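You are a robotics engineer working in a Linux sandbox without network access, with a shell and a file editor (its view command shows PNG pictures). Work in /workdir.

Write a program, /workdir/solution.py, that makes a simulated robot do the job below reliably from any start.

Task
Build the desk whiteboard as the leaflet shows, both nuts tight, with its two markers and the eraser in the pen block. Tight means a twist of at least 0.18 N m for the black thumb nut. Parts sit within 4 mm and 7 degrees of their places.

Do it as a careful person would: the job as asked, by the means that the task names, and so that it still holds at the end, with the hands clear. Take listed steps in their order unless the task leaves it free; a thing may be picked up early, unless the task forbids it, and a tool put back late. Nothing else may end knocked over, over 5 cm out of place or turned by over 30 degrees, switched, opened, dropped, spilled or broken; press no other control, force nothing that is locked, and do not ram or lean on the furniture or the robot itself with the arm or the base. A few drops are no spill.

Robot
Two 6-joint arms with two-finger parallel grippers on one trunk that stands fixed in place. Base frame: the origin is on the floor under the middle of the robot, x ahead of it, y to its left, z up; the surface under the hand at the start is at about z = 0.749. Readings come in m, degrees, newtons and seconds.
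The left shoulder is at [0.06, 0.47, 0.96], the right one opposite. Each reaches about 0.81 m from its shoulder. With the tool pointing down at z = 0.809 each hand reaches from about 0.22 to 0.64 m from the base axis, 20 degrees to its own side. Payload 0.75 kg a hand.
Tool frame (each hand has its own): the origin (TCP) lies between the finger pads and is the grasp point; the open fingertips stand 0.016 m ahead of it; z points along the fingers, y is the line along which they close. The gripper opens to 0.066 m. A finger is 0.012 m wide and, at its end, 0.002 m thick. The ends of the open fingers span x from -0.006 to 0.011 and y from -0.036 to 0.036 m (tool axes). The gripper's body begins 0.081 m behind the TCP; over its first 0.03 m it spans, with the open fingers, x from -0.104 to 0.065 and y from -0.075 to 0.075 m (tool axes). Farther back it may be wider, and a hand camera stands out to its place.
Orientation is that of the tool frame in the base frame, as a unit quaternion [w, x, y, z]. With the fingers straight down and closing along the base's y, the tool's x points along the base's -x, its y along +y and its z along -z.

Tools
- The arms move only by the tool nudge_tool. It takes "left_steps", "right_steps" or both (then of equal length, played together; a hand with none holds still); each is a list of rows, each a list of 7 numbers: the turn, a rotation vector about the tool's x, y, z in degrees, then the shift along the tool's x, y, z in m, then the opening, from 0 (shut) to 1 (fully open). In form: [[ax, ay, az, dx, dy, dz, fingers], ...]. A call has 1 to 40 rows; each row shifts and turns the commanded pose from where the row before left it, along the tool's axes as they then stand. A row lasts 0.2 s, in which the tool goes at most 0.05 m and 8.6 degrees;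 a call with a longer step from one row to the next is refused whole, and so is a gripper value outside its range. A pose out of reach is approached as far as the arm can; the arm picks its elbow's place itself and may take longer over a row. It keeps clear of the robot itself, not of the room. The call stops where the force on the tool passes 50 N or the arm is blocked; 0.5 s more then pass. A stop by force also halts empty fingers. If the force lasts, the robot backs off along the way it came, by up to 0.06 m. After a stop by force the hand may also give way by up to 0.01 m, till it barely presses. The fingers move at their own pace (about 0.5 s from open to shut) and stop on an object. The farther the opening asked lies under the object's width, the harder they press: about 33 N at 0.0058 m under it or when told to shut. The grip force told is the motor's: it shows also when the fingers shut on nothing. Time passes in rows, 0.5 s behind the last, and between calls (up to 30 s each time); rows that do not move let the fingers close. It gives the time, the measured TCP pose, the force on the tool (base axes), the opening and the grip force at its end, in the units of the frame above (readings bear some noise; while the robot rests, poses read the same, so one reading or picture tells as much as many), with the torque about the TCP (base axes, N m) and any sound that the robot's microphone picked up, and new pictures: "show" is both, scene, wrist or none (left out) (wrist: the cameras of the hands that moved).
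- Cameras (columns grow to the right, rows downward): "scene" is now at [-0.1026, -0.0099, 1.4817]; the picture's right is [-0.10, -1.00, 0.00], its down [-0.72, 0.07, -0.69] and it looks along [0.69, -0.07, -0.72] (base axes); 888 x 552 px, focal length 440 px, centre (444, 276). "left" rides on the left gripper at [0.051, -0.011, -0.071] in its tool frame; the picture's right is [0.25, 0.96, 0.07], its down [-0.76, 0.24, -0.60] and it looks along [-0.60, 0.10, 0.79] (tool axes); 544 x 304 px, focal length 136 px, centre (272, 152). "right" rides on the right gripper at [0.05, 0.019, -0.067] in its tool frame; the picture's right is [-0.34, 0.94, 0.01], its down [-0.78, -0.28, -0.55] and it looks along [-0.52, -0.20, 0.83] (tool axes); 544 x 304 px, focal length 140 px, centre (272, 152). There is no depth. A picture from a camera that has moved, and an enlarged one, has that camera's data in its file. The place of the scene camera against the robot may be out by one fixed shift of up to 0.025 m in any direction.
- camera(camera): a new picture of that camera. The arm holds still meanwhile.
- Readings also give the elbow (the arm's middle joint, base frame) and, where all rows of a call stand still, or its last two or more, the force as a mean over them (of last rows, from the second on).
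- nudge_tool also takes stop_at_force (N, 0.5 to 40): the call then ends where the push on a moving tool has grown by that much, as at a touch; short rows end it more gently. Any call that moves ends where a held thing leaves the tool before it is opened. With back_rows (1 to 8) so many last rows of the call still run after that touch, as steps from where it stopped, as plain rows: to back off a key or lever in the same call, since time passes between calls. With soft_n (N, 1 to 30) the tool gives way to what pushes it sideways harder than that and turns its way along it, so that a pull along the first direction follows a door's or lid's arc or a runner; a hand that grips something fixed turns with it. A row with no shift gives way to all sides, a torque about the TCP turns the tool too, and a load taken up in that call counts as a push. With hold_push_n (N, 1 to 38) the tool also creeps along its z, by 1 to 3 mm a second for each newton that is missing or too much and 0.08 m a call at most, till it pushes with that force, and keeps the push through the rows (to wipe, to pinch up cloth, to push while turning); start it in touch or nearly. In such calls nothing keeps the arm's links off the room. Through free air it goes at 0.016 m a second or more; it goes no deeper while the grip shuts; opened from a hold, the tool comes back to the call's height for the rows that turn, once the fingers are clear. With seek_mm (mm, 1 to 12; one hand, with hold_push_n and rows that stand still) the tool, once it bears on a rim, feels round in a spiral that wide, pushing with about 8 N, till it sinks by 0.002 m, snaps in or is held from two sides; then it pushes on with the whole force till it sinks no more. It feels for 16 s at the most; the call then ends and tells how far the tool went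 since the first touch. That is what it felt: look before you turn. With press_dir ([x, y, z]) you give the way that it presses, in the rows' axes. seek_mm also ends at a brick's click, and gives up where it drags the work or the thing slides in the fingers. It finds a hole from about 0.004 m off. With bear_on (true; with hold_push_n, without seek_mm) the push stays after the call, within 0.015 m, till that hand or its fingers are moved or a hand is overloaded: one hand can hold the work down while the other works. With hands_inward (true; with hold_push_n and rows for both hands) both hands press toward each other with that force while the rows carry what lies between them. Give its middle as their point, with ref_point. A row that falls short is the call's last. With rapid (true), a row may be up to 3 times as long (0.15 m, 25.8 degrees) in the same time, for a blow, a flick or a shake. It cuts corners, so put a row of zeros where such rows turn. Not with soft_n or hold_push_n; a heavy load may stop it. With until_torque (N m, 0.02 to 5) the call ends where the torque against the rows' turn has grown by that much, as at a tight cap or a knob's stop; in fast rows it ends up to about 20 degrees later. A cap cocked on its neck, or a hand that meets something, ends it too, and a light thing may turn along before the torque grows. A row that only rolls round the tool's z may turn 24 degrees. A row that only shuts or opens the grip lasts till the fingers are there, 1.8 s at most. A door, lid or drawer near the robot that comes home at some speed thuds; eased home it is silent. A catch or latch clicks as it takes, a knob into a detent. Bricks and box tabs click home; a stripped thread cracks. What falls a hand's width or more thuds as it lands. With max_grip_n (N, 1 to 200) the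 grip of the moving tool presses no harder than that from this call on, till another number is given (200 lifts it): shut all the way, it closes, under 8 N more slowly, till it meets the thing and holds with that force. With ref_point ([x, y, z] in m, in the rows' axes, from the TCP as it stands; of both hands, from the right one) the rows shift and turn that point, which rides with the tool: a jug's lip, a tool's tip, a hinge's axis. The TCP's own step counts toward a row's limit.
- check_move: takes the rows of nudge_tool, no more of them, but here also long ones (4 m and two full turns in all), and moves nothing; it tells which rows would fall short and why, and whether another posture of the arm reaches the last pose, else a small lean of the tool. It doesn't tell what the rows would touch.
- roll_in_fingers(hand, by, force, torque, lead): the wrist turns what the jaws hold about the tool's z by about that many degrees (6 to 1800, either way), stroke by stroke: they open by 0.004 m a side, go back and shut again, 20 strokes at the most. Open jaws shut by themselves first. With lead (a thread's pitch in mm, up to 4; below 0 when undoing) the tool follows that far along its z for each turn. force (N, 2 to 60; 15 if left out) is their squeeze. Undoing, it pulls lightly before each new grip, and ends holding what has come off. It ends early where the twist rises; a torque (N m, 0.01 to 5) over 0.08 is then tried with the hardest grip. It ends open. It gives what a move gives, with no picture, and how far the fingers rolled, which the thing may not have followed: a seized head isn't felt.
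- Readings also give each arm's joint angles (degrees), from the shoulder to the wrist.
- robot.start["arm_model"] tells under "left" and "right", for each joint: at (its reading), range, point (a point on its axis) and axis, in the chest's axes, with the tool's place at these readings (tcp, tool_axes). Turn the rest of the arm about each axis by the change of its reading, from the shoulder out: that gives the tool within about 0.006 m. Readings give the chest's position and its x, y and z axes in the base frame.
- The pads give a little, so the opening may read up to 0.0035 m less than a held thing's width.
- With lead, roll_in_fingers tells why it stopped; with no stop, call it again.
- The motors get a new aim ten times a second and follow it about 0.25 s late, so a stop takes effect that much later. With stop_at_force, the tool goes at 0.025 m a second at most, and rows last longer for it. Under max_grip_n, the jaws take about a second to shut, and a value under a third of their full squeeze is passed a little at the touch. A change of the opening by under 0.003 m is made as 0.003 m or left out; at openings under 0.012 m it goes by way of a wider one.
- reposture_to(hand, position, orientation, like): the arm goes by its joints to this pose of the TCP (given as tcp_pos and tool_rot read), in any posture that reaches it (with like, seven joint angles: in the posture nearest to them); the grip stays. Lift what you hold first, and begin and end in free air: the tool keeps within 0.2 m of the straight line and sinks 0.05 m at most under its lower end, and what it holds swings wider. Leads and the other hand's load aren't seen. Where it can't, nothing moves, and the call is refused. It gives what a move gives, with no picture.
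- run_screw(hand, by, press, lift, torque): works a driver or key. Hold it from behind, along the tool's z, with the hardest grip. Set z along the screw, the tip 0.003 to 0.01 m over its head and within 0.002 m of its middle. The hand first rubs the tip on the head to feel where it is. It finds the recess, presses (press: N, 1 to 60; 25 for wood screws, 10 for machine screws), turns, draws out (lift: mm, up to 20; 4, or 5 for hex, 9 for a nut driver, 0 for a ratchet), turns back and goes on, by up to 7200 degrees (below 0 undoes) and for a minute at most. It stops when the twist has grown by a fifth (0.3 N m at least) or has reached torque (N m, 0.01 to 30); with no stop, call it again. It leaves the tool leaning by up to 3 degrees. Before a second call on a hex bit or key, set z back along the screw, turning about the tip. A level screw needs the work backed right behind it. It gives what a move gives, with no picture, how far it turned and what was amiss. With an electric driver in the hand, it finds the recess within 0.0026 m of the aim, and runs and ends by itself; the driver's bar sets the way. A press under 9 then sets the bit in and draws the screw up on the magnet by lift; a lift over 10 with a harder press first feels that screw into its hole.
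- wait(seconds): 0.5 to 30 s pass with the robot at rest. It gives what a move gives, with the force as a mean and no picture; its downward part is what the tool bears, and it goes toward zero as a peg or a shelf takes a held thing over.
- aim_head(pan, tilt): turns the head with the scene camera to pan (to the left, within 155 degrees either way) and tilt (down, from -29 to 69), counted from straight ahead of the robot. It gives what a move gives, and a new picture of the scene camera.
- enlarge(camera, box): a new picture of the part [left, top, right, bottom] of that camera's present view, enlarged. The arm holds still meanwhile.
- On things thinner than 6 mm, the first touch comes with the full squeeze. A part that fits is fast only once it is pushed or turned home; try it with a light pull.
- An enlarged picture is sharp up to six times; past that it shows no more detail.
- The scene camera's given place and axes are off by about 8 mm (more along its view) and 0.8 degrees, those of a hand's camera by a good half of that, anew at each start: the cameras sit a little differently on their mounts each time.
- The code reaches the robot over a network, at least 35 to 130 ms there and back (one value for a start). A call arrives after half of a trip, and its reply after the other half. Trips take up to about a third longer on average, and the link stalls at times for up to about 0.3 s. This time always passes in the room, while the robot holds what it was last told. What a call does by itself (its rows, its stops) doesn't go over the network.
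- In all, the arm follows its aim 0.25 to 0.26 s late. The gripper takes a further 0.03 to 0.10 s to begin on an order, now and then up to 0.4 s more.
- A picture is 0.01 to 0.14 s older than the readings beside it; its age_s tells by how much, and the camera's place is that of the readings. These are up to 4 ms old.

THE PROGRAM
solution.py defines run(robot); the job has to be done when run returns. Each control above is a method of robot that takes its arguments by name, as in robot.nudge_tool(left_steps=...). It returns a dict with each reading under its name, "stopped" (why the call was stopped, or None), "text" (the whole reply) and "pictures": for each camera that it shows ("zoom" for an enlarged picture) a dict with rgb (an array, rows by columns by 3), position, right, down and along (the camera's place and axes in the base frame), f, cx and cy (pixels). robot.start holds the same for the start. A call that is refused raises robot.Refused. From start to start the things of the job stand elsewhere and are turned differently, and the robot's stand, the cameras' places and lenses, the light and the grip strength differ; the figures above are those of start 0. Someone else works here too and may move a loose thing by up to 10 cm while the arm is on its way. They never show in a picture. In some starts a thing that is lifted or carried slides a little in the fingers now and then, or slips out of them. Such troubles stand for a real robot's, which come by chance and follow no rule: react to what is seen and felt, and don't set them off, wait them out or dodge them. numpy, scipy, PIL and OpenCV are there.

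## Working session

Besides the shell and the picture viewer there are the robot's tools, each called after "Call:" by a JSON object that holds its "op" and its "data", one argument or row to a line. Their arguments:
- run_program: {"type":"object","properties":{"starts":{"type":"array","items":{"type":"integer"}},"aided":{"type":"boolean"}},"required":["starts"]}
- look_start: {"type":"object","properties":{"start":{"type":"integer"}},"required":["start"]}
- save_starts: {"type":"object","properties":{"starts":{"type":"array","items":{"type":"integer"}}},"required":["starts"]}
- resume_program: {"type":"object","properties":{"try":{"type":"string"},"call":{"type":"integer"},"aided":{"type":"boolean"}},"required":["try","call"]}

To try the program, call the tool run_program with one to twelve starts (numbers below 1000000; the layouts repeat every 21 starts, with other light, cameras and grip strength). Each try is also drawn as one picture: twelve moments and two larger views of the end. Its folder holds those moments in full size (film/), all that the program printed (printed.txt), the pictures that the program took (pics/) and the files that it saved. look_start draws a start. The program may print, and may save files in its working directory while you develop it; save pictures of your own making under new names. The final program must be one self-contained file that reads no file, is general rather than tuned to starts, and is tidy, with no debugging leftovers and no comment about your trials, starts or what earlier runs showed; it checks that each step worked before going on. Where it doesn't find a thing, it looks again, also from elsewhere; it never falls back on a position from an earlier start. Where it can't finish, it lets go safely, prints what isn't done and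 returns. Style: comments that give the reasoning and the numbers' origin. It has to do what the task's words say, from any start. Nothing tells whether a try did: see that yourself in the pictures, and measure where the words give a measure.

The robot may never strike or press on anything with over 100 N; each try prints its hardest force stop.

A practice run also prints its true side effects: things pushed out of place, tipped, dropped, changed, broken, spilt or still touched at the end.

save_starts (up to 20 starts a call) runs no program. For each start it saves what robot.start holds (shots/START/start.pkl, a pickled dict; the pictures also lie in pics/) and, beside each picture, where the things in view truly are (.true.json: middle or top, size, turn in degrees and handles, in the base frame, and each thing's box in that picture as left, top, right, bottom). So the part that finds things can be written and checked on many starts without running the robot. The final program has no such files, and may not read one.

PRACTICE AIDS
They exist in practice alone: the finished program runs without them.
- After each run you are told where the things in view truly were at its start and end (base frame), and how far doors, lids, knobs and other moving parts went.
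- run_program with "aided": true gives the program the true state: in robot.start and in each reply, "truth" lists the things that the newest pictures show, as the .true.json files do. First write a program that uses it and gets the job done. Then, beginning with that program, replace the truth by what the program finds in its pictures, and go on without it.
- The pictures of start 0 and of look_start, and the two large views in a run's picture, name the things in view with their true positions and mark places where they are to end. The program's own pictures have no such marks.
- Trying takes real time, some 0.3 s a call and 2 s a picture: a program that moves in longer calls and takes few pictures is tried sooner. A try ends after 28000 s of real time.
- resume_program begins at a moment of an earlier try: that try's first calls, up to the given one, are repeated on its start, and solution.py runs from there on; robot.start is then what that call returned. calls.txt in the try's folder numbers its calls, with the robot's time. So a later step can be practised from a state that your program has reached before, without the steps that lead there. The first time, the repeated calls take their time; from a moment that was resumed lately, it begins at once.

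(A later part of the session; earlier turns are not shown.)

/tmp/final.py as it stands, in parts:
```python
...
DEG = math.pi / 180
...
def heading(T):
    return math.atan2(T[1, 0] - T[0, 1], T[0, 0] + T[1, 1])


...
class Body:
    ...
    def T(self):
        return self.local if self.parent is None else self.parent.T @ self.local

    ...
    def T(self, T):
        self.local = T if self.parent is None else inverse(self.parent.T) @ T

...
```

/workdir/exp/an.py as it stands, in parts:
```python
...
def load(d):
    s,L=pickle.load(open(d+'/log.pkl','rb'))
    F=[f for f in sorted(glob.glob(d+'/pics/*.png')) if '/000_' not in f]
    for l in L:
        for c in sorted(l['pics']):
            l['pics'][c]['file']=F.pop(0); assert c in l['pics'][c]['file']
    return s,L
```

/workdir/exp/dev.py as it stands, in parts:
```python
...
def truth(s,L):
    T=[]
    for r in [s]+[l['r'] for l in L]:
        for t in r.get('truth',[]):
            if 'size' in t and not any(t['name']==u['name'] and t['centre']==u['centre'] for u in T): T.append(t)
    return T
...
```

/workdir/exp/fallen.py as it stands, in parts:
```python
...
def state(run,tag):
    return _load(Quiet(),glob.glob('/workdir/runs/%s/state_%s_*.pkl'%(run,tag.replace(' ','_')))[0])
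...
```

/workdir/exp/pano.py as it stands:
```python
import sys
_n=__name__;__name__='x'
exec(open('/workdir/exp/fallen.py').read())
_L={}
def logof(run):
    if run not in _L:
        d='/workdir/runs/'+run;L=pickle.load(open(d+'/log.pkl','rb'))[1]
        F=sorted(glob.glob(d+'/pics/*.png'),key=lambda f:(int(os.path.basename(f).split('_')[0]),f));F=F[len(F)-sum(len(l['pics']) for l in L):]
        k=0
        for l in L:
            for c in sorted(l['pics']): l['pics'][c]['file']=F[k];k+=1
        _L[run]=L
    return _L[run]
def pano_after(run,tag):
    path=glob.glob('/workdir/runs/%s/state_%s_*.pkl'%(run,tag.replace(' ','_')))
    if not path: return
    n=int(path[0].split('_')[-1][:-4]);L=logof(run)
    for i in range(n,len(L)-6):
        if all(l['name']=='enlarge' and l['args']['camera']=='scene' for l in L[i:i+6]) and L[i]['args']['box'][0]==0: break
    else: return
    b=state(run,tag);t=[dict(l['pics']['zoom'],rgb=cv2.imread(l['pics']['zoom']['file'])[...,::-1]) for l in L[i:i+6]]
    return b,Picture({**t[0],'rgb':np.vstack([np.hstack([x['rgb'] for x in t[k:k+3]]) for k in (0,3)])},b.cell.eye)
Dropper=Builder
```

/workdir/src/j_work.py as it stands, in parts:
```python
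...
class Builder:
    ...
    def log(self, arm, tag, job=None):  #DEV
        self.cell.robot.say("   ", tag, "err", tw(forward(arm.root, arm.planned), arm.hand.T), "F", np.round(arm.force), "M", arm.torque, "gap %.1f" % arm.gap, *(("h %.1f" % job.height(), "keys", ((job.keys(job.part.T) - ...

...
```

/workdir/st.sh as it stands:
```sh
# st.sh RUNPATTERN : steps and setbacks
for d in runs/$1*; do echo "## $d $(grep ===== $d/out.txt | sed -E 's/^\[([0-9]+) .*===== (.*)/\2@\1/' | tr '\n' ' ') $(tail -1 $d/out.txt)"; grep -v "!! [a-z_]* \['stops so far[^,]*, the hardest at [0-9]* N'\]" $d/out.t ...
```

```bash
cd /workdir; grep '=====\|plan \|aside\|swing\|SETBACK\|shove\|build\|hand over' /tmp/mock20/out.txt | sed -E 's/ t[0-9]+ w[0-9]+//; s/ +/ /g' | cut -c1-130 | head -12; echo; grep '=====\|plan \|aside\|swing\|SETBACK\|shove\| build \|hand over' runs/038_start125/out.txt | sed -E 's/ t[0-9]+ w[0-9]+//; s/ +/ /g' | cut -c1-130 | uniq | head -40; cat > /tmp/s.py <<'EOF'
exec(open('/workdir/exp/pano.py').read())
for r in ('038_start125','039_start125'):
  b=state(r,'cal');print(b.cell.board.T[:3,3],heading(b.cell.board.T)/DEG,b.cell.scale,[ (a.zero/DEG,a.base[:3,3]) for a in b.cell.arms])
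s,L=pickle.load(open('/workdir/data/col/62/log.pkl','rb'));print([t for t in truth(s,L) if 'foot' in t['name'] or 'framing' in t['name']][:3])
EOF
python3 /tmp/s.py | cut -c1-600
```

```text
[7 c1] ===== left post
[9 c2] plan post direct 1.8 take 0.8 build [0.9 inf] best 1.8 left [ -0. 0. 107.97] z [ 0.71 0. -0.71] y [-0. 1. 0.] span 18
[9 c2] plan post direct 1.8 take 0.8 build [0.9 inf] best 1.8 left [ -0. 0. 107.97] z [ 0.71 0. -0.71] y [-0. 1. 0.] span 18
[16 c2] build left 0.9 end [0. 0.] [-38. 33. 74. 42. 44. -64.]
[30 c3] ===== right post
[32 c3] plan post direct inf take 0.9 build [inf inf] best inf
[32 c21] aside post 52.0 [ 0. 0. 1. -106.89 77.28 0. ]
[32 c21] plan post direct 2.0 take 0.9 build [0.85 5.17] best 2.0 left [ 0. 0. 107.97] z [ 0. 0.5 -0.87] y [-1. 0. 0.] span 18
[39 c22] build left 1.0 end [0. 0.] [-33. 25. 90. -27. 45. 57.]
[53 c22] plan post direct inf take 0.8 build [inf inf] best inf
[53 c41] aside post 51.7 [ 0. 0. 1. -113.17 58.4 0. ]
[53 c41] plan post direct 1.7 take 0.8 build [0.8 inf] best 1.7 left [ 0. 0. 107.97] z [ 0. 0.87 -0.5 ] y [-1. 0. 0.] span 18

[82 c31] ===== left post
[97 c34] plan post direct 1.8 take 0.8 build [0.91 inf] best 1.8 left [ -0. -0. 108.15] z [ 0.71 -0. -0.71] y [-0. 1. -0.] span 18
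[109 c35] build left 0.9 end [0. 0.] [-38. 33. 75. 43. 44. -65.]
[140 c37] ===== right post
[155 c40] plan post direct inf take 0.9 build [ inf 1.24] best 9.4 left [ 0. 0. 108.15] z [ 0.87 0. -0.5 ] y [ 0. -1. 0.] span 18
[167 c41] build left inf end [0. 0.] [0. 0. 0. 0. 0. 0.]
[167 c42] hand over [ 9.14 -0. 180.22] z [-0.87 0. -0.5 ] y [ 0. -1. -0.] [[-37.0, 18.0, 93.0, -70.0, 66.0, -132.0], [32.0, 36.0, 
[193 c44] build right 1.0 end [0. 0.] [ 47. 41. 55. -55. 48. 70.]
[217 c45] ===== lower rail
[230 c53] plan rail direct inf take 4.1 build [3.34 5.1 ] best 15.3 left [ -0. -19.66 6.88] z [-0. 0.26 -0.97] y [1. 0. 0.] span 1
[230 c54] plan rail direct inf take 4.1 build [3.34 5.1 ] best 15.3 left [ -0. -19.66 6.88] z [-0. 0.26 -0.97] y [1. 0. 0.] span 1
[242 c55] build left inf end [0. 0.] [0. 0. 0. 0. 0. 0.]
[242 c55] hand over [10.94 44.85 6.88] z [-0.97 -0.26 -0. ] y [-0. -0. 1.] [[-34.0, 16.0, 92.0, -76.0, 59.0, -131.0], [57.0, 22.0,
[269 c58] build right 4.3 end [16. 0.44] [ 50. 48. 64. -121. 38. -143.]
[320 c63] ===== cork
[332 c66] plan cork direct inf take 2.5 build [3.66 5.5 ] best 13.6 right [ 0. -49.16 23.6 ] z [ 0. -0. -1.] y [ 1. -0. 0.] span 6
[332 c66] plan cork direct inf take 2.5 build [3.66 5.5 ] best 13.7 right [ 0. -49.16 23.6 ] z [ 0. -0. -1.] y [ 1. -0. 0.] span 6
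[348 c67] build right inf end [0. 0.] [0. 0. 0. 0. 0. 0.]
[348 c68] hand over [ 7.08 24.15 17.21] z [-0.97 -0.26 0. ] y [0. 0. 1.] [[40.0, 12.0, 74.0, 54.0, 53.0, -39.0], [-83.0, 23.0, 79.
[369 c70] build left 3.6 end [24. 0.26] [-46. 37. 82. 125. 44. 135.]
[408 c74] ===== upper rail
[421 c80] plan rail direct inf take 0.8 build [3.01 4.22] best 11.9 left [-0. 19.66 6.88] z [ 0. -0.26 -0.97] y [1. 0. 0.] span 14
[421 c82] plan rail direct inf take 0.8 build [3.01 4.22] best 11.9 left [-0. 19.66 6.88] z [ 0. -0.26 -0.97] y [1. 0. 0.] span 14
[433 c83] build left inf end [0. 0.] [0. 0. 0. 0. 0. 0.]
[433 c84] hand over [-10.94 -44.85 6.88] z [ 0.97 0.26 -0. ] y [-0. 0. 1.] [[-36.0, 27.0, 83.0, -77.0, 71.0, 61.0], [66.0, 16.0, 6
[458 c86] build right 3.7 end [24. 0.26] [ 50. 48. 63. -120. 38. -143.]
[507 c91] ===== panel
[519 c93] plan panel direct inf take 0.7 build [6.88 inf] best 13.6 right [ 0. 0. 92.42] z [-0. -0.26 -0.97] y [ 1. 0. -0.] span 6
[519 c93] plan panel direct inf take 0.7 build [6.88 inf] best 13.5 right [ 0. 0. 92.42] z [-0. -0.26 -0.97] y [ 1. 0. -0.] span 6
[531 c94] build right inf end [0. 0.] [0. 0. 0. 0. 0. 0.]
[531 c94] hand over [ 0. 61.4 10.12] z [ 0. -0.97 0.26] y [1. 0. 0.] [[47.0, 15.0, 55.0, 14.0, 89.0, 147.0], [-29.0, 5.0, 86.0, -6
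[532 c95] SETBACK the right arm was stopped: stopped in row 6 (right hand): the held thing left the tool; the commanded pose is no
[550 c103] SETBACK the panel is not where it was seen inspect:1892 < fetch:2812 < step:2850 < <lambda>:2959 < persist:2922
[568 c114] shove [np.float64(inf), np.float64(inf), np.float64(inf), np.float64(47.6), np.float64(inf), np.float64(inf), np.float6
[582 c116] SETBACK the panel is not where it was seen inspect:1892 < build_in:2829 < step:2850 < <lambda>:2959 < persist:2922
[599 c128] shove [np.float64(inf), np.float64(inf), np.float64(inf), np.float64(47.9), np.float64(inf), np.float64(inf), np.float6
[613 c131] SETBACK the panel is not where it was seen inspect:1892 < build_in:2829 < step:2850 < <lambda>:2959 < persist:2922
[670 c170] shove [np.float64(inf), np.float64(inf), np.float64(inf), np.float64(78.5), np.float64(inf), np.float64(inf), np.float6
[685 c178] shove [np.float64(inf), np.float64(inf), np.float64(inf), np.float64(78.3), np.float64(inf), np.float64(inf), np.float6
[701 c187] shove [np.float64(inf), np.float64(inf), np.float64(inf), np.float64(78.2), np.float64(inf), np.float64(inf), np.float6
[571.35  50.37 760.46] 2.666906669034594 0.9831428880242647 [(array([ 0.2 ,  0.07, -0.01, -0.81,  1.35, -1.17]), array([ 60.17, 469.64, 959.74])), (array([ 1.24,  0.18,  0.23, -3.71,  0.61, -2.21]), array([  59.95, -469.61,  960.22]))]
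[571.18  50.13 761.19] 2.6502107918638886 0.9820678519465713 [(array([ 0.2 ,  0.01,  0.03, -0.76,  1.35, -1.19]), array([ 60.15, 469.1 , 959.88])), (array([ 1.15,  0.1 ,  0.32, -3.64,  0.56, -2.27]), array([  59.97, -469.07,  960.07]))]
[{'name': 'framing board', 'centre': [0.517, 0.049, 0.771], 'size': [0.746, 0.314, 0.036], 'yaw': -87.0, 'tilt': 0, 'foot_top_z': [0.752, 0.789]}, {'name': 'memo board foot', 'centre': [0.575, 0.052, 0.782], 'size': [0.295, 0.128, 0.041], 'yaw': -87.0, 'tilt': 0, 'foot_top_z': [0.761, 0.803]}, {'name': 'memo board foot', 'centre': [0.576, 0.052, 0.782], 'size': [0.295, 0.128, 0.041], 'yaw': -87.0, 'tilt': 0, 'foot_top_z': [0.761, 0.803]}]
```

```bash
cd /workdir; wc -l src/*.py; ls; nproc
```

```text
   258 src/a_geometry.py
   244 src/b_fitting.py
   143 src/c_kit.py
   246 src/d_kinematics.py
   252 src/e_arm.py
   323 src/f_cell.py
   466 src/g_finding.py
   288 src/h_plan.py
   174 src/i_jobs.py
   595 src/j_work.py
    43 src/k_run.py
    24 src/kin0.py
    19 src/plot.py
  3075 total
all.sh
bak
data
det.sh
exp
lg.sh
mon.sh
ms.sh
pics
runs
shots
show.py
solution.py
src
st.sh
start0
strip.py
v
x.sh
2
```

```bash
cd /workdir; cat src/k_run.py; cat all.sh; cat ms.sh; cat x.sh; cat strip.py
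```

```text
def get_bearings(cell):
    """Clear the view, find the board and the parts, and learn how the arms' readings are off."""
    if not cell.board.found:
        for arm in cell.arms:
            arm.relax()
            arm.follow(arm.line(up(arm.hand.T, max(1080 - arm.hand.T[2, 3], 0)), 25))
        for arm in cell.arms:
            cell.park(arm)
        # Straight ahead the whole desk is in view; a second try looks from a little aside.
        reply = cell.robot.aim_head(pan=RANDOM.uniform(-4, 4), tilt=45)
        cell.eye.T = told = camera_pose(reply["pictures"]["scene"])
        first_look(cell)
        cell.calibration = Calibration(cell, told)
    for arm in cell.arms:
        cell.tour(arm)
    for part in cell.parts:
        if not part.found:
            seek(cell, part, 4)


def run(robot):
    cell = Cell(robot)
    builder = Builder(cell)
    try:
        builder.persist(lambda: get_bearings(cell), 3)
        robot.checkpoint(builder, "cal")  #DEV
        builder.persist(builder.clear_the_back)
        for name in STEPS:
            robot.say("=====", name)  #DEV
            builder.persist(lambda: builder.step(name))
            robot.checkpoint(builder, name)  #DEV
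        print("The whiteboard is built.")
    except (Setback, robot.Refused) as trouble:
        print(f"Giving up, as {trouble}. Not done:", ", ".join(name for name in STEPS if name not in builder.done))
        try:
            builder.recover()
            for arm in cell.arms:
                if arm.load and not builder.set_aside(arm.load):
                    print(f"There is no safe place to let go of the {arm.load.name}.")
        except (Setback, robot.Refused) as trouble:
            print("The hands could not be cleared, as", trouble)
export OMP_NUM_THREADS=1
echo ${@:-0 1 2 3 4 5 6 7 8 9 10 11 12 34 14 15 16 17 18 19} | tr ' ' '\n' | xargs -P2 -n1 python3 /workdir/exp/mock.py
for i in ${@:-0 1 2 3 4 5 6 7 8 9 10 11 12 34 14 15 16 17 18 19}; do echo -n "$i $(cat /tmp/mock$i/pose 2>/dev/null): $(grep -c ===== /tmp/mock$i/out.txt) ho$(grep -c 'hand over' /tmp/mock$i/out.txt) as$(grep -c 'aside' /tmp/mock$i/out.txt) sw$(grep swing /tmp/mock$i/out.txt | awk '{printf " %s/%s",$7,$9}') $(tail -1 /tmp/mock$i/out.txt | cut -d' ' -f4) | "; grep 'SETBACK\|CRASH' /tmp/mock$i/out.txt | cut -c1-200 | head -1; done
cat src/[a-k]_*.py exp/devrun.py exp/hook.py exp/$1.py > solution.py
python3 -c "import ast;ast.parse(open('solution.py').read())"
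# python3 strip.py -> tidy solution.py
import glob,re
s=''.join(open(f).read() for f in sorted(glob.glob('/workdir/src/[a-k]_*.py')))
s=''.join(l for l in s.splitlines(True) if not l.rstrip().endswith('#DEV'))
compile(s,'s','exec');assert not re.search(r'DEV|\.say\(|fitlog|globals\(|traceback|pickle|\.tag\b|self\.log\(',s),re.findall(r'.*(?:DEV|\.say\(|fitlog|globals\(|traceback|pickle|\.tag\b|self\.log\().*',s)
import sys
open(sys.argv[1] if sys.argv[1:] else '/workdir/solution.py','w').write(s)
```

```bash
cd /workdir; sed -n 1,330p src/j_work.py
```

```text
# ----------------------------------------------------------------------------
# The handwork.
# ----------------------------------------------------------------------------
PITCH = 1.0         # of the studs' thread; a nut is down after some six turns
EMPTY = 2.0         # fingers shut closer than this hold nothing: the thinnest parts read 5 mm
# How a part may be set down: where (x0, x1, y0, y1, z), the attitude that it is let go in, the one that it comes to
# rest in, and the cost. From the foot's plate or the sign's holder a nut can be taken with a flatter hand than from
# the board. And it rights itself from a tilt, which spares the hand a lean that it has no room for.
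ON_BOARD, ON_PLATE, ON_HOLDER = (-200, 60, -300, 300, 0), (-50, -35, -135, 135, PLATE), (-188, -188, -178, -162, 14)
SETTINGS = [(ON_BOARD, R, R, 10 * (R is not STANDING)) for R in (STANDING, LYING, LYING.T, UPSIDE_DOWN)]
NUT_SETTINGS = ([(area, STANDING, STANDING, 0) for area in (ON_BOARD, ON_PLATE, ON_HOLDER)]
                + [(ON_BOARD, ry(30 * DEG), STANDING, 3), (ON_BOARD, LYING, LYING, 25), (ON_BOARD, UPSIDE_DOWN, UPSIDE_DOWN, 25)])
TIGHT = 0.21        # N m: the 0.18 that the task asks for, and the reading's usual error on top
LIGHT = 17.0        # N: the grip that runs a nut down; it slips before the twist could do harm
FIRM = 0.3          # what the nuts are given where the pads grip well enough


def grip_doubt(arm, mm, degrees, tilt=1.4):
    """Between the fingertips a part can slide and swing, but hardly shift across them or tilt."""
    tilt = min(tilt, 0.5 * degrees)
    return doubt_about(arm.load, arm.hand.T @ pose(PAD), spread([mm, 0.6, mm], [tilt, degrees, 0.7 * tilt]))


class Builder:
    def __init__(self, cell):
        self.cell, self.done, self.job = cell, {}, None

    def log(self, arm, tag, job=None):  #DEV
        self.cell.robot.say("   ", tag, "err", tw(forward(arm.root, arm.planned), arm.hand.T), "F", np.round(arm.force), "M", arm.torque, "gap %.1f" % arm.gap, *(("h %.1f" % job.height(), "keys", ((job.keys(job.part.T) - job.keys(job.seat(job.height()))) @ self.cell.foot.T[:3, :3]).ravel()) if job else ()))  #DEV

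    def holder(self, part):
        return next((arm for arm in self.cell.arms if arm.load is part), None)

    def reach_for(self, arm, T, span):
        """Bring the open fingers from their stand-off to this pose, round a part of that span."""
        def good():
            miss = twist_between(T, arm.hand.T)
            return norm(miss[:3] @ T[:3, :3] / (2.2, 1.5, 2.2)) < 1 and norm(miss[3:]) < 1.2 * DEG

        def passes():
            return abs(twist_between(T, arm.hand.T)[:3] @ T[:3, 1]) < max((arm.opening - span) / 2 - 3, 1)

        arm.follow(arm.line(back(T, 20)), 0.4)
        self.log(arm, "near")  #DEV
        if not passes():
            arm.arrive(back(T, 20), 6 * T[:3, 2], passes, 3)
        arm.follow(arm.line(T, 6), 0.35)
        self.log(arm, "at")  #DEV
        if arm.lag() > 9:
            raise Setback(f"the {arm.name} fingers have met something")
        if not good():
            arm.arrive(T, 6 * T[:3, 2], good, 3)

    def shut_on(self, arm, width, span):
        globals().get("WIDTH", {})[arm.name] = width  #DEV
        arm.grip(0)
        self.log(arm, "shut on %.1f" % width)  #DEV
        if not max(width - 3.5, EMPTY) < arm.gap < span + 2.5:
            raise Setback(f"the {arm.name} fingers shut to {arm.gap:.1f} mm on a part of {width:.1f} mm")

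    def take(self, plan):
        cell, part = self.cell, plan.part
        _, taking = plan.first_grip()
        if not taking:
            raise Setback(f"no grip on the {part.name} leads to its place")
        _, arm, q, grip, square, width, span, opening, _, run_up, lift = taking
        cell.park(arm.twin)
        arm.opening = opening
        globals().get("WIDTH", {})[arm.name] = 0  #DEV
        part.bad_grips.append(part.T @ grip)      # till it has proved good
        cell.go(arm, q)
        self.log(arm, "pre")  #DEV
        cell.robot.tag = "take"  #DEV
        before = part.T
        fit = cell.survey({part: lying_doubt(part, 1.2)},
                          [(arm.camera, None), (arm.camera, corners(part), 3), (cell.eye, corners(part), 5)])
        cell.robot.say("    moved", tw(before, part.T), "least %.2f" % fit.least_support(part))  #DEV
        if fit.least_support(part) < 0.38:
            part.T = before
            raise Setback(f"the {part.name} is no longer where it was")
        T, lowest = part.T @ grip, corners(part)[:, 2].min()
        self.reach_for(arm, shifted(T, run_up), span)
        if run_up.any():
            arm.follow(arm.line(T, 4))
            self.log(arm, "under")  #DEV
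        self.shut_on(arm, width, span)
        part.attach(arm.hand)
        arm.load, arm.way_out = part, up(T, lift)
        arm.follow(arm.line(arm.way_out, 6), 0.5)
        self.log(arm, "lifted")  #DEV
        if span > width + 1:
            # The gap tells how far the part has turned square to the fingers; the pads give by about 1 mm.
            turn = twist_between(part.local, inverse(square) @ grip @ part.local)
            share = 1 if run_up.any() else np.clip((span - 1 - arm.gap) / (span - width), 0, 0.8)
            part.local = twisted(part.local, share * turn)
            self.check_grip(arm, (3, 20, 10))
        self.check_grip(arm)
        # If it has slid in the fingers, it is not yet out of its holder.
        short = lowest + plan.job.lift - corners(part)[:, 2].min()
        if short > 10:
            arm.way_out = up(arm.way_out, min(short, 40))
            arm.follow(arm.line(arm.way_out, 6))
            self.check_grip(arm)
        part.bad_grips, part.mirages = [], []

    def measure_load(self, arm, doubt, views, mates=()):
        """See how a part sits in the fingers; it may have slid."""
        part = arm.load
        before = part.local  #DEV
        for mm, degrees in ((5, 7), (14, 12)):
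            fit = self.cell.survey({part: grip_doubt(arm, *doubt), **dict(mates)}, views, {part: grip_doubt(arm, mm, degrees)})
            self.cell.robot.say("    slid", tw(pose(PAD), part.local @ inverse(before) @ pose(PAD)), "least %.2f" % fit.least_support(part))  #DEV
            if arm.gap < EMPTY:
                raise Setback(f"the {part.name} has slipped out of the fingers")
            if any(fit.least_support(mate) < 0.27 for mate in mates):
                raise Setback(f"what takes the {part.name} has moved")
            if fit.least_support(part) > 0.38:
                return
        raise Setback(f"the {part.name} is not to be made out in the fingers")

    def check_grip(self, arm, doubt=(0.6, 3)):
        self.cell.robot.tag = "held"  #DEV
        self.measure_load(arm, doubt, [(arm.camera, corners(arm.load), 3), (self.cell.eye, corners(arm.load), 5)])

    def hand_over(self, plan, giver, grip, width, postures):
        cell, part, taker = self.cell, giver.load, giver.twin
        cell.robot.say("  hand over", grip[:3, 3], "z", grip[:3, 2], "y", grip[:3, 1], np.rint(np.array(postures) / DEG).tolist())  #DEV
        cell.go(giver, postures[0])
        taker.opening = min(width + ROOMY, OPEN)
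        globals().get("WIDTH", {})[taker.name] = 0  #DEV
        self.check_grip(giver)
        cell.go(taker, backward(taker.base, part.T @ plan.stand_off(grip, width), np.sign(postures[1][4])))
        self.log(taker, "pre")  #DEV
        cell.robot.tag = "over"  #DEV
        self.measure_load(giver, (1, 1), [(camera, corners(part), 4) for camera in (taker.camera, giver.camera, cell.eye)])
        self.reach_for(taker, part.T @ grip, width)
        self.shut_on(taker, width, width)
        giver.note(cell.robot.wait(seconds=0.5))
        taker.load = part
        self.let_go(plan, giver, taker.hand, ROOMY)
        cell.park(giver)
        self.check_grip(taker)

    def aim_at_seat(self, job, arm, mm, degrees):
        cell, part = self.cell, job.part
        spots = np.stack([job.keys(part.T), job.keys(job.seat(job.depth))], 1)
        spots = [spots] if np.ptp(spots, axis=0).max() < 100 else spots
        views = [(arm.camera, None)] + [(camera, around(s, 22), 6) for s in spots for camera in (arm.camera, cell.eye)
                                        if camera.lens.shows(s).any()]
        mates = [m.T for m in job.mates]  #DEV
        self.measure_load(arm, (mm, degrees), views, job.loose_mates())
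        self.follow_posts()
        cell.robot.say("    mates", *[tw(T, m.T) for T, m in zip(mates, job.mates) if m in cell.parts])  #DEV

    def follow_posts(self):
        for job in self.done.values():
            if isinstance(job, SlatJob):
                job.part.T = job.seat(0)
            elif isinstance(job, PostJob):
                job.part.T = pose(job.seat(0)[:3, 3], job.part.T[:3, :3])

    def enter(self, job, arm, tool, height, side):
        """Bring the part from over its place into its mates, down to that height; tells whether it went in."""
        way = job.entry(height, side)
        over = tool(way[0][0] + 7, way[0][1])
        arm.follow(arm.line(up(over, 8)) + arm.line(over, 5, up(over, 8)), 0.4)
        self.log(arm, "near", job)  #DEV
        self.cell.robot.tag = "near"  #DEV
        self.aim_at_seat(job, arm, 0.6, 0.6)
        arm.arrive(tool(*way[0]), -7 * EZ, lambda: job.sideways(way[0][1]) < 1)
        self.log(arm, "entry", job)  #DEV
        arm.follow([arm.posture(tool(*row)) for row in way[1:]])
        self.log(arm, "to %.0f" % height, job)  #DEV
        for radius in (0, 2, 3, 4.5):
            if radius:
                # Pressed hard on an edge it would not slide, so the push is eased meanwhile.
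                self.wiggle(job, arm, tool(max(height, job.height() - 4)), radius)
                arm.follow(arm.line(tool(height), 4))
            # That the hand has come down proves nothing yet: the part may have given way in the fingers.
            if job.height() < height + 4.5:
                self.cell.robot.tag = "inside"  #DEV
                self.aim_at_seat(job, arm, 1.0, 1.5)
                self.log(arm, "inside?", job)  #DEV
                if job.height() < height + 3.5:
                    return job.sideways() < 4
        return False

    def slide(self, job, arm, tool, height, low, pitch):
        """Go on down from that height to low; tells whether the part got there."""
        def behind():
            return arm.hand.T[2, 3] - forward(arm.root, arm.planned)[2, 3]

        while height > low:
            heights = np.linspace(height, max(low, height - 20), 6)
            height = heights[-1]
            arm.squeeze = WEAK if pitch and height < low + 60 else FULL
            arm.follow([arm.posture(tool(h)) for h in heights[1:]])
            self.log(arm, "to %.0f" % height, job)  #DEV
            for radius in (2, 3, 4):
                if behind() > 3.5:
                    self.wiggle(job, arm, tool(height + max(0, behind() - 6)), radius)
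                    arm.follow(arm.line(tool(height), 4))
            if behind() > 5 and height > low + 12:
                return False
        return not self.wedged(job)

    def wedged(self, job):
        """Whether a slat's end has run down beside its groove. That prises the posts' tops over 10 mm apart."""
        if type(job) not in (SlatJob, PanelJob):
            return False
        self.cell.robot.tag = "splay"  #DEV
        self.cell.survey(job.loose_mates(), [(self.cell.eye, around(np.vstack([corners(post) for post in job.mates]), 15))],
                         {post: spread(0.3, [2.5, 0.8, 1]) for post in job.mates})
        self.cell.robot.say("    splay %.1f" % job.splay())  #DEV
        return job.splay() > 8.5

    def lower(self, job, arm, low, pitch):
        """Bring the part from over its place down to low over its seat."""
        def tool(height, step=np.eye(4)):
            return job.guide(height, low, pitch) @ step @ inverse(job.part.local)

        height = max(low, job.depth - 10)
        for side in (1, -1, 1):
            try:
                if self.enter(job, arm, tool, height, side) and self.slide(job, arm, tool, height, low, pitch):
                    break
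            except Stopped:
                if arm.gap < EMPTY:
                    raise
                arm.relax()
            arm.follow([arm.posture(tool(h)) for h in np.arange(min(job.height(), job.depth), job.depth + 16, 5)])
            arm.grip(0)
            follow_foot(self.cell)
            self.aim_at_seat(job, arm, 1.5, 2.5)
        else:
            raise Setback(f"the {job.part.name} does not go in")
        if low == 0 and not pitch:
            # Pressing from a leaning hand also pushes the foot along, so it is done only as far as needed.
            arm.follow(arm.line(tool(-2.5), 4))
            if job.height() > 1.3:
                arm.follow(arm.line(tool(-job.PRESS), 4))
            self.log(arm, "pressed", job)  #DEV

    def wiggle(self, job, arm, T, radius):
        """Circle about a pose. A part that hangs on an edge of its lead-in then passes over its hole."""
        swell = np.minimum(1, 3 * np.sin(np.linspace(0, math.pi, 18)[1:]))
        axes = radius * self.cell.foot.T[:3, :3] * job.WIGGLE
        arm.follow([arm.posture(shifted(T, s * axes @ rz(0.8 * k) @ EX)) for k, s in enumerate(swell)])
        self.log(arm, "wiggle", job)  #DEV

    def insert(self, plan, arm, end):
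        self.lower(plan.job, arm, *end)
        self.let_go(plan, arm, plan.job.bearer(), SNUG)
        self.cell.park(arm)

    def sits(self, job, height=0.0):
        """Whether the scene camera shows the part down to that height. If not, it hangs higher or is lost."""
        def down():
            # The task allows 4 mm.
            return any(-job.THREAD - 3.5 < seen < height + 3.5 for seen in (job.height(), job.apparent_height()))

        cell, part, mates = self.cell, job.part, job.loose_mates()
        follow_foot(cell)
        cell.robot.tag = "seated"  #DEV
        part.T = job.seat(height)
        views = [(cell.eye, around(corners(part), 30))] + [(cell.eye, corners(mate)) for mate in mates]
        shows = evident(cell, part, cell.survey({part: spread([0.7, 0.7, 2], [0.7, 0.7, 0.4]), **mates}, views))
        cell.robot.say("  seated", tw(job.seat(height), part.T), "h %.1f" % job.height(), "sup 0 least %.2f" % shows)  #DEV
        if not (shows and down()):
            way = [job.seat(h) for h in np.arange(-job.THREAD, job.depth + 8, 4)]
            picture = cell.snap(cell.eye, around(np.vstack([apply(T, part.shape.corners) for T in way]), 20))
            shares = [colour_share(cell, part, T, picture) for T in way]
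            way = [T for T, share in zip(way, shares) if share >= 0.8 * max(shares)]
            _, fit = best_pose(part, way, [picture], cell.occluders(), lambda _: spread([0.7, 0.7, 1.5], [2, 0.7, 0.4]))
            shows = evident(cell, part, fit)
            cell.robot.fitlog("hanging", fit, [picture]); cell.robot.say("  seated", tw(job.seat(height), part.T), "h %.1f" % job.height(), "sup 0 least %.2f" % shows)  #DEV
        self.follow_posts()
        if not shows:
            part.lose()
        return shows and down() and not self.wedged(job)

    def let_go(self, plan, arm, bearer, wider):
        part, grip = arm.load, inverse(arm.load.local)
        away = inverse(grip) @ plan.stand_off(grip, arm.gap)
        part.attach(bearer)
        arm.load = None
        # Ease off first, or the hand would spring on as the fingers open.
        if arm.lag() > 3:
            arm.follow(arm.line(arm.hand.T))
        arm.way_out = forward(arm.root, arm.planned) @ away
        arm.grip(arm.gap + wider)
        self.log(arm, "open")  #DEV
        arm.follow(arm.line(arm.way_out, 10))

    def tighten(self, job):
        """Turn a nut down, stroke by stroke.

        The grip is a slip clutch, good for 0.01 to 0.02 N m per newton; it is raised till the twist is enough."""
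        def stroke(steps, opening):
            way = job.seat(height) @ swing[:steps + 1]
            arm.squeeze, arm.way_out = squeeze, None
            arm.follow(gently(arm.posture(way)), opening=opening)
            torque, arm.squeeze, arm.way_out = arm.torque[2], FULL, back(way[-1])
            self.log(arm, "turns %d sq %.0f h %.1f twist %.3f" % (steps, squeeze, height, torque - idle.get(steps, torque)))  #DEV
            if arm.gap < 22 * cell.scale or arm.lag() > 14:
                raise Setback("the fingers are off the nut")
            arm.follow(gently(arm.posture(way[::-1])), 0.2, wide)
            arm.way_out = back(way[0])
            return torque

        cell, nut, wide = self.cell, job.part, 26 * self.cell.scale + ROOMY
        measured, nut.T = nut.T, job.seat(-job.THREAD)
        arm, swing, q = best_swing(cell, nut, wide)
        cell.robot.say("  swing", arm.name, 8 * len(swing) - 8, "lean %.0f" % (math.acos(min(1, -swing[0][2, 2])) / DEG), np.rint(q / DEG))  #DEV
        nut.T, arm.opening = measured, wide
        cell.go(arm, q)
        idle, twists, squeeze, height, turns = {}, [0.0], LIGHT, 0.0, 0.0
            if n % 6 == 0:
                arm.refresh()
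                follow_foot(cell)
                cell.robot.tag = "nut"  #DEV
                views = [(arm.camera, None)] + [(camera, around(nut.middle, 35)) for camera in (arm.camera, cell.eye)]
                if cell.survey({nut: spread([0.3, 0.3, 2], 0.5), **job.loose_mates()}, views).support(nut)[0] < 0.38:
                    raise Setback("the nut is not where it was")
                height = job.height()
                arm.follow(arm.line(job.seat(height) @ swing[0]), 0.4)
            # Slipping fingers work the nut out sideways, so once it is down the strokes are short.
```

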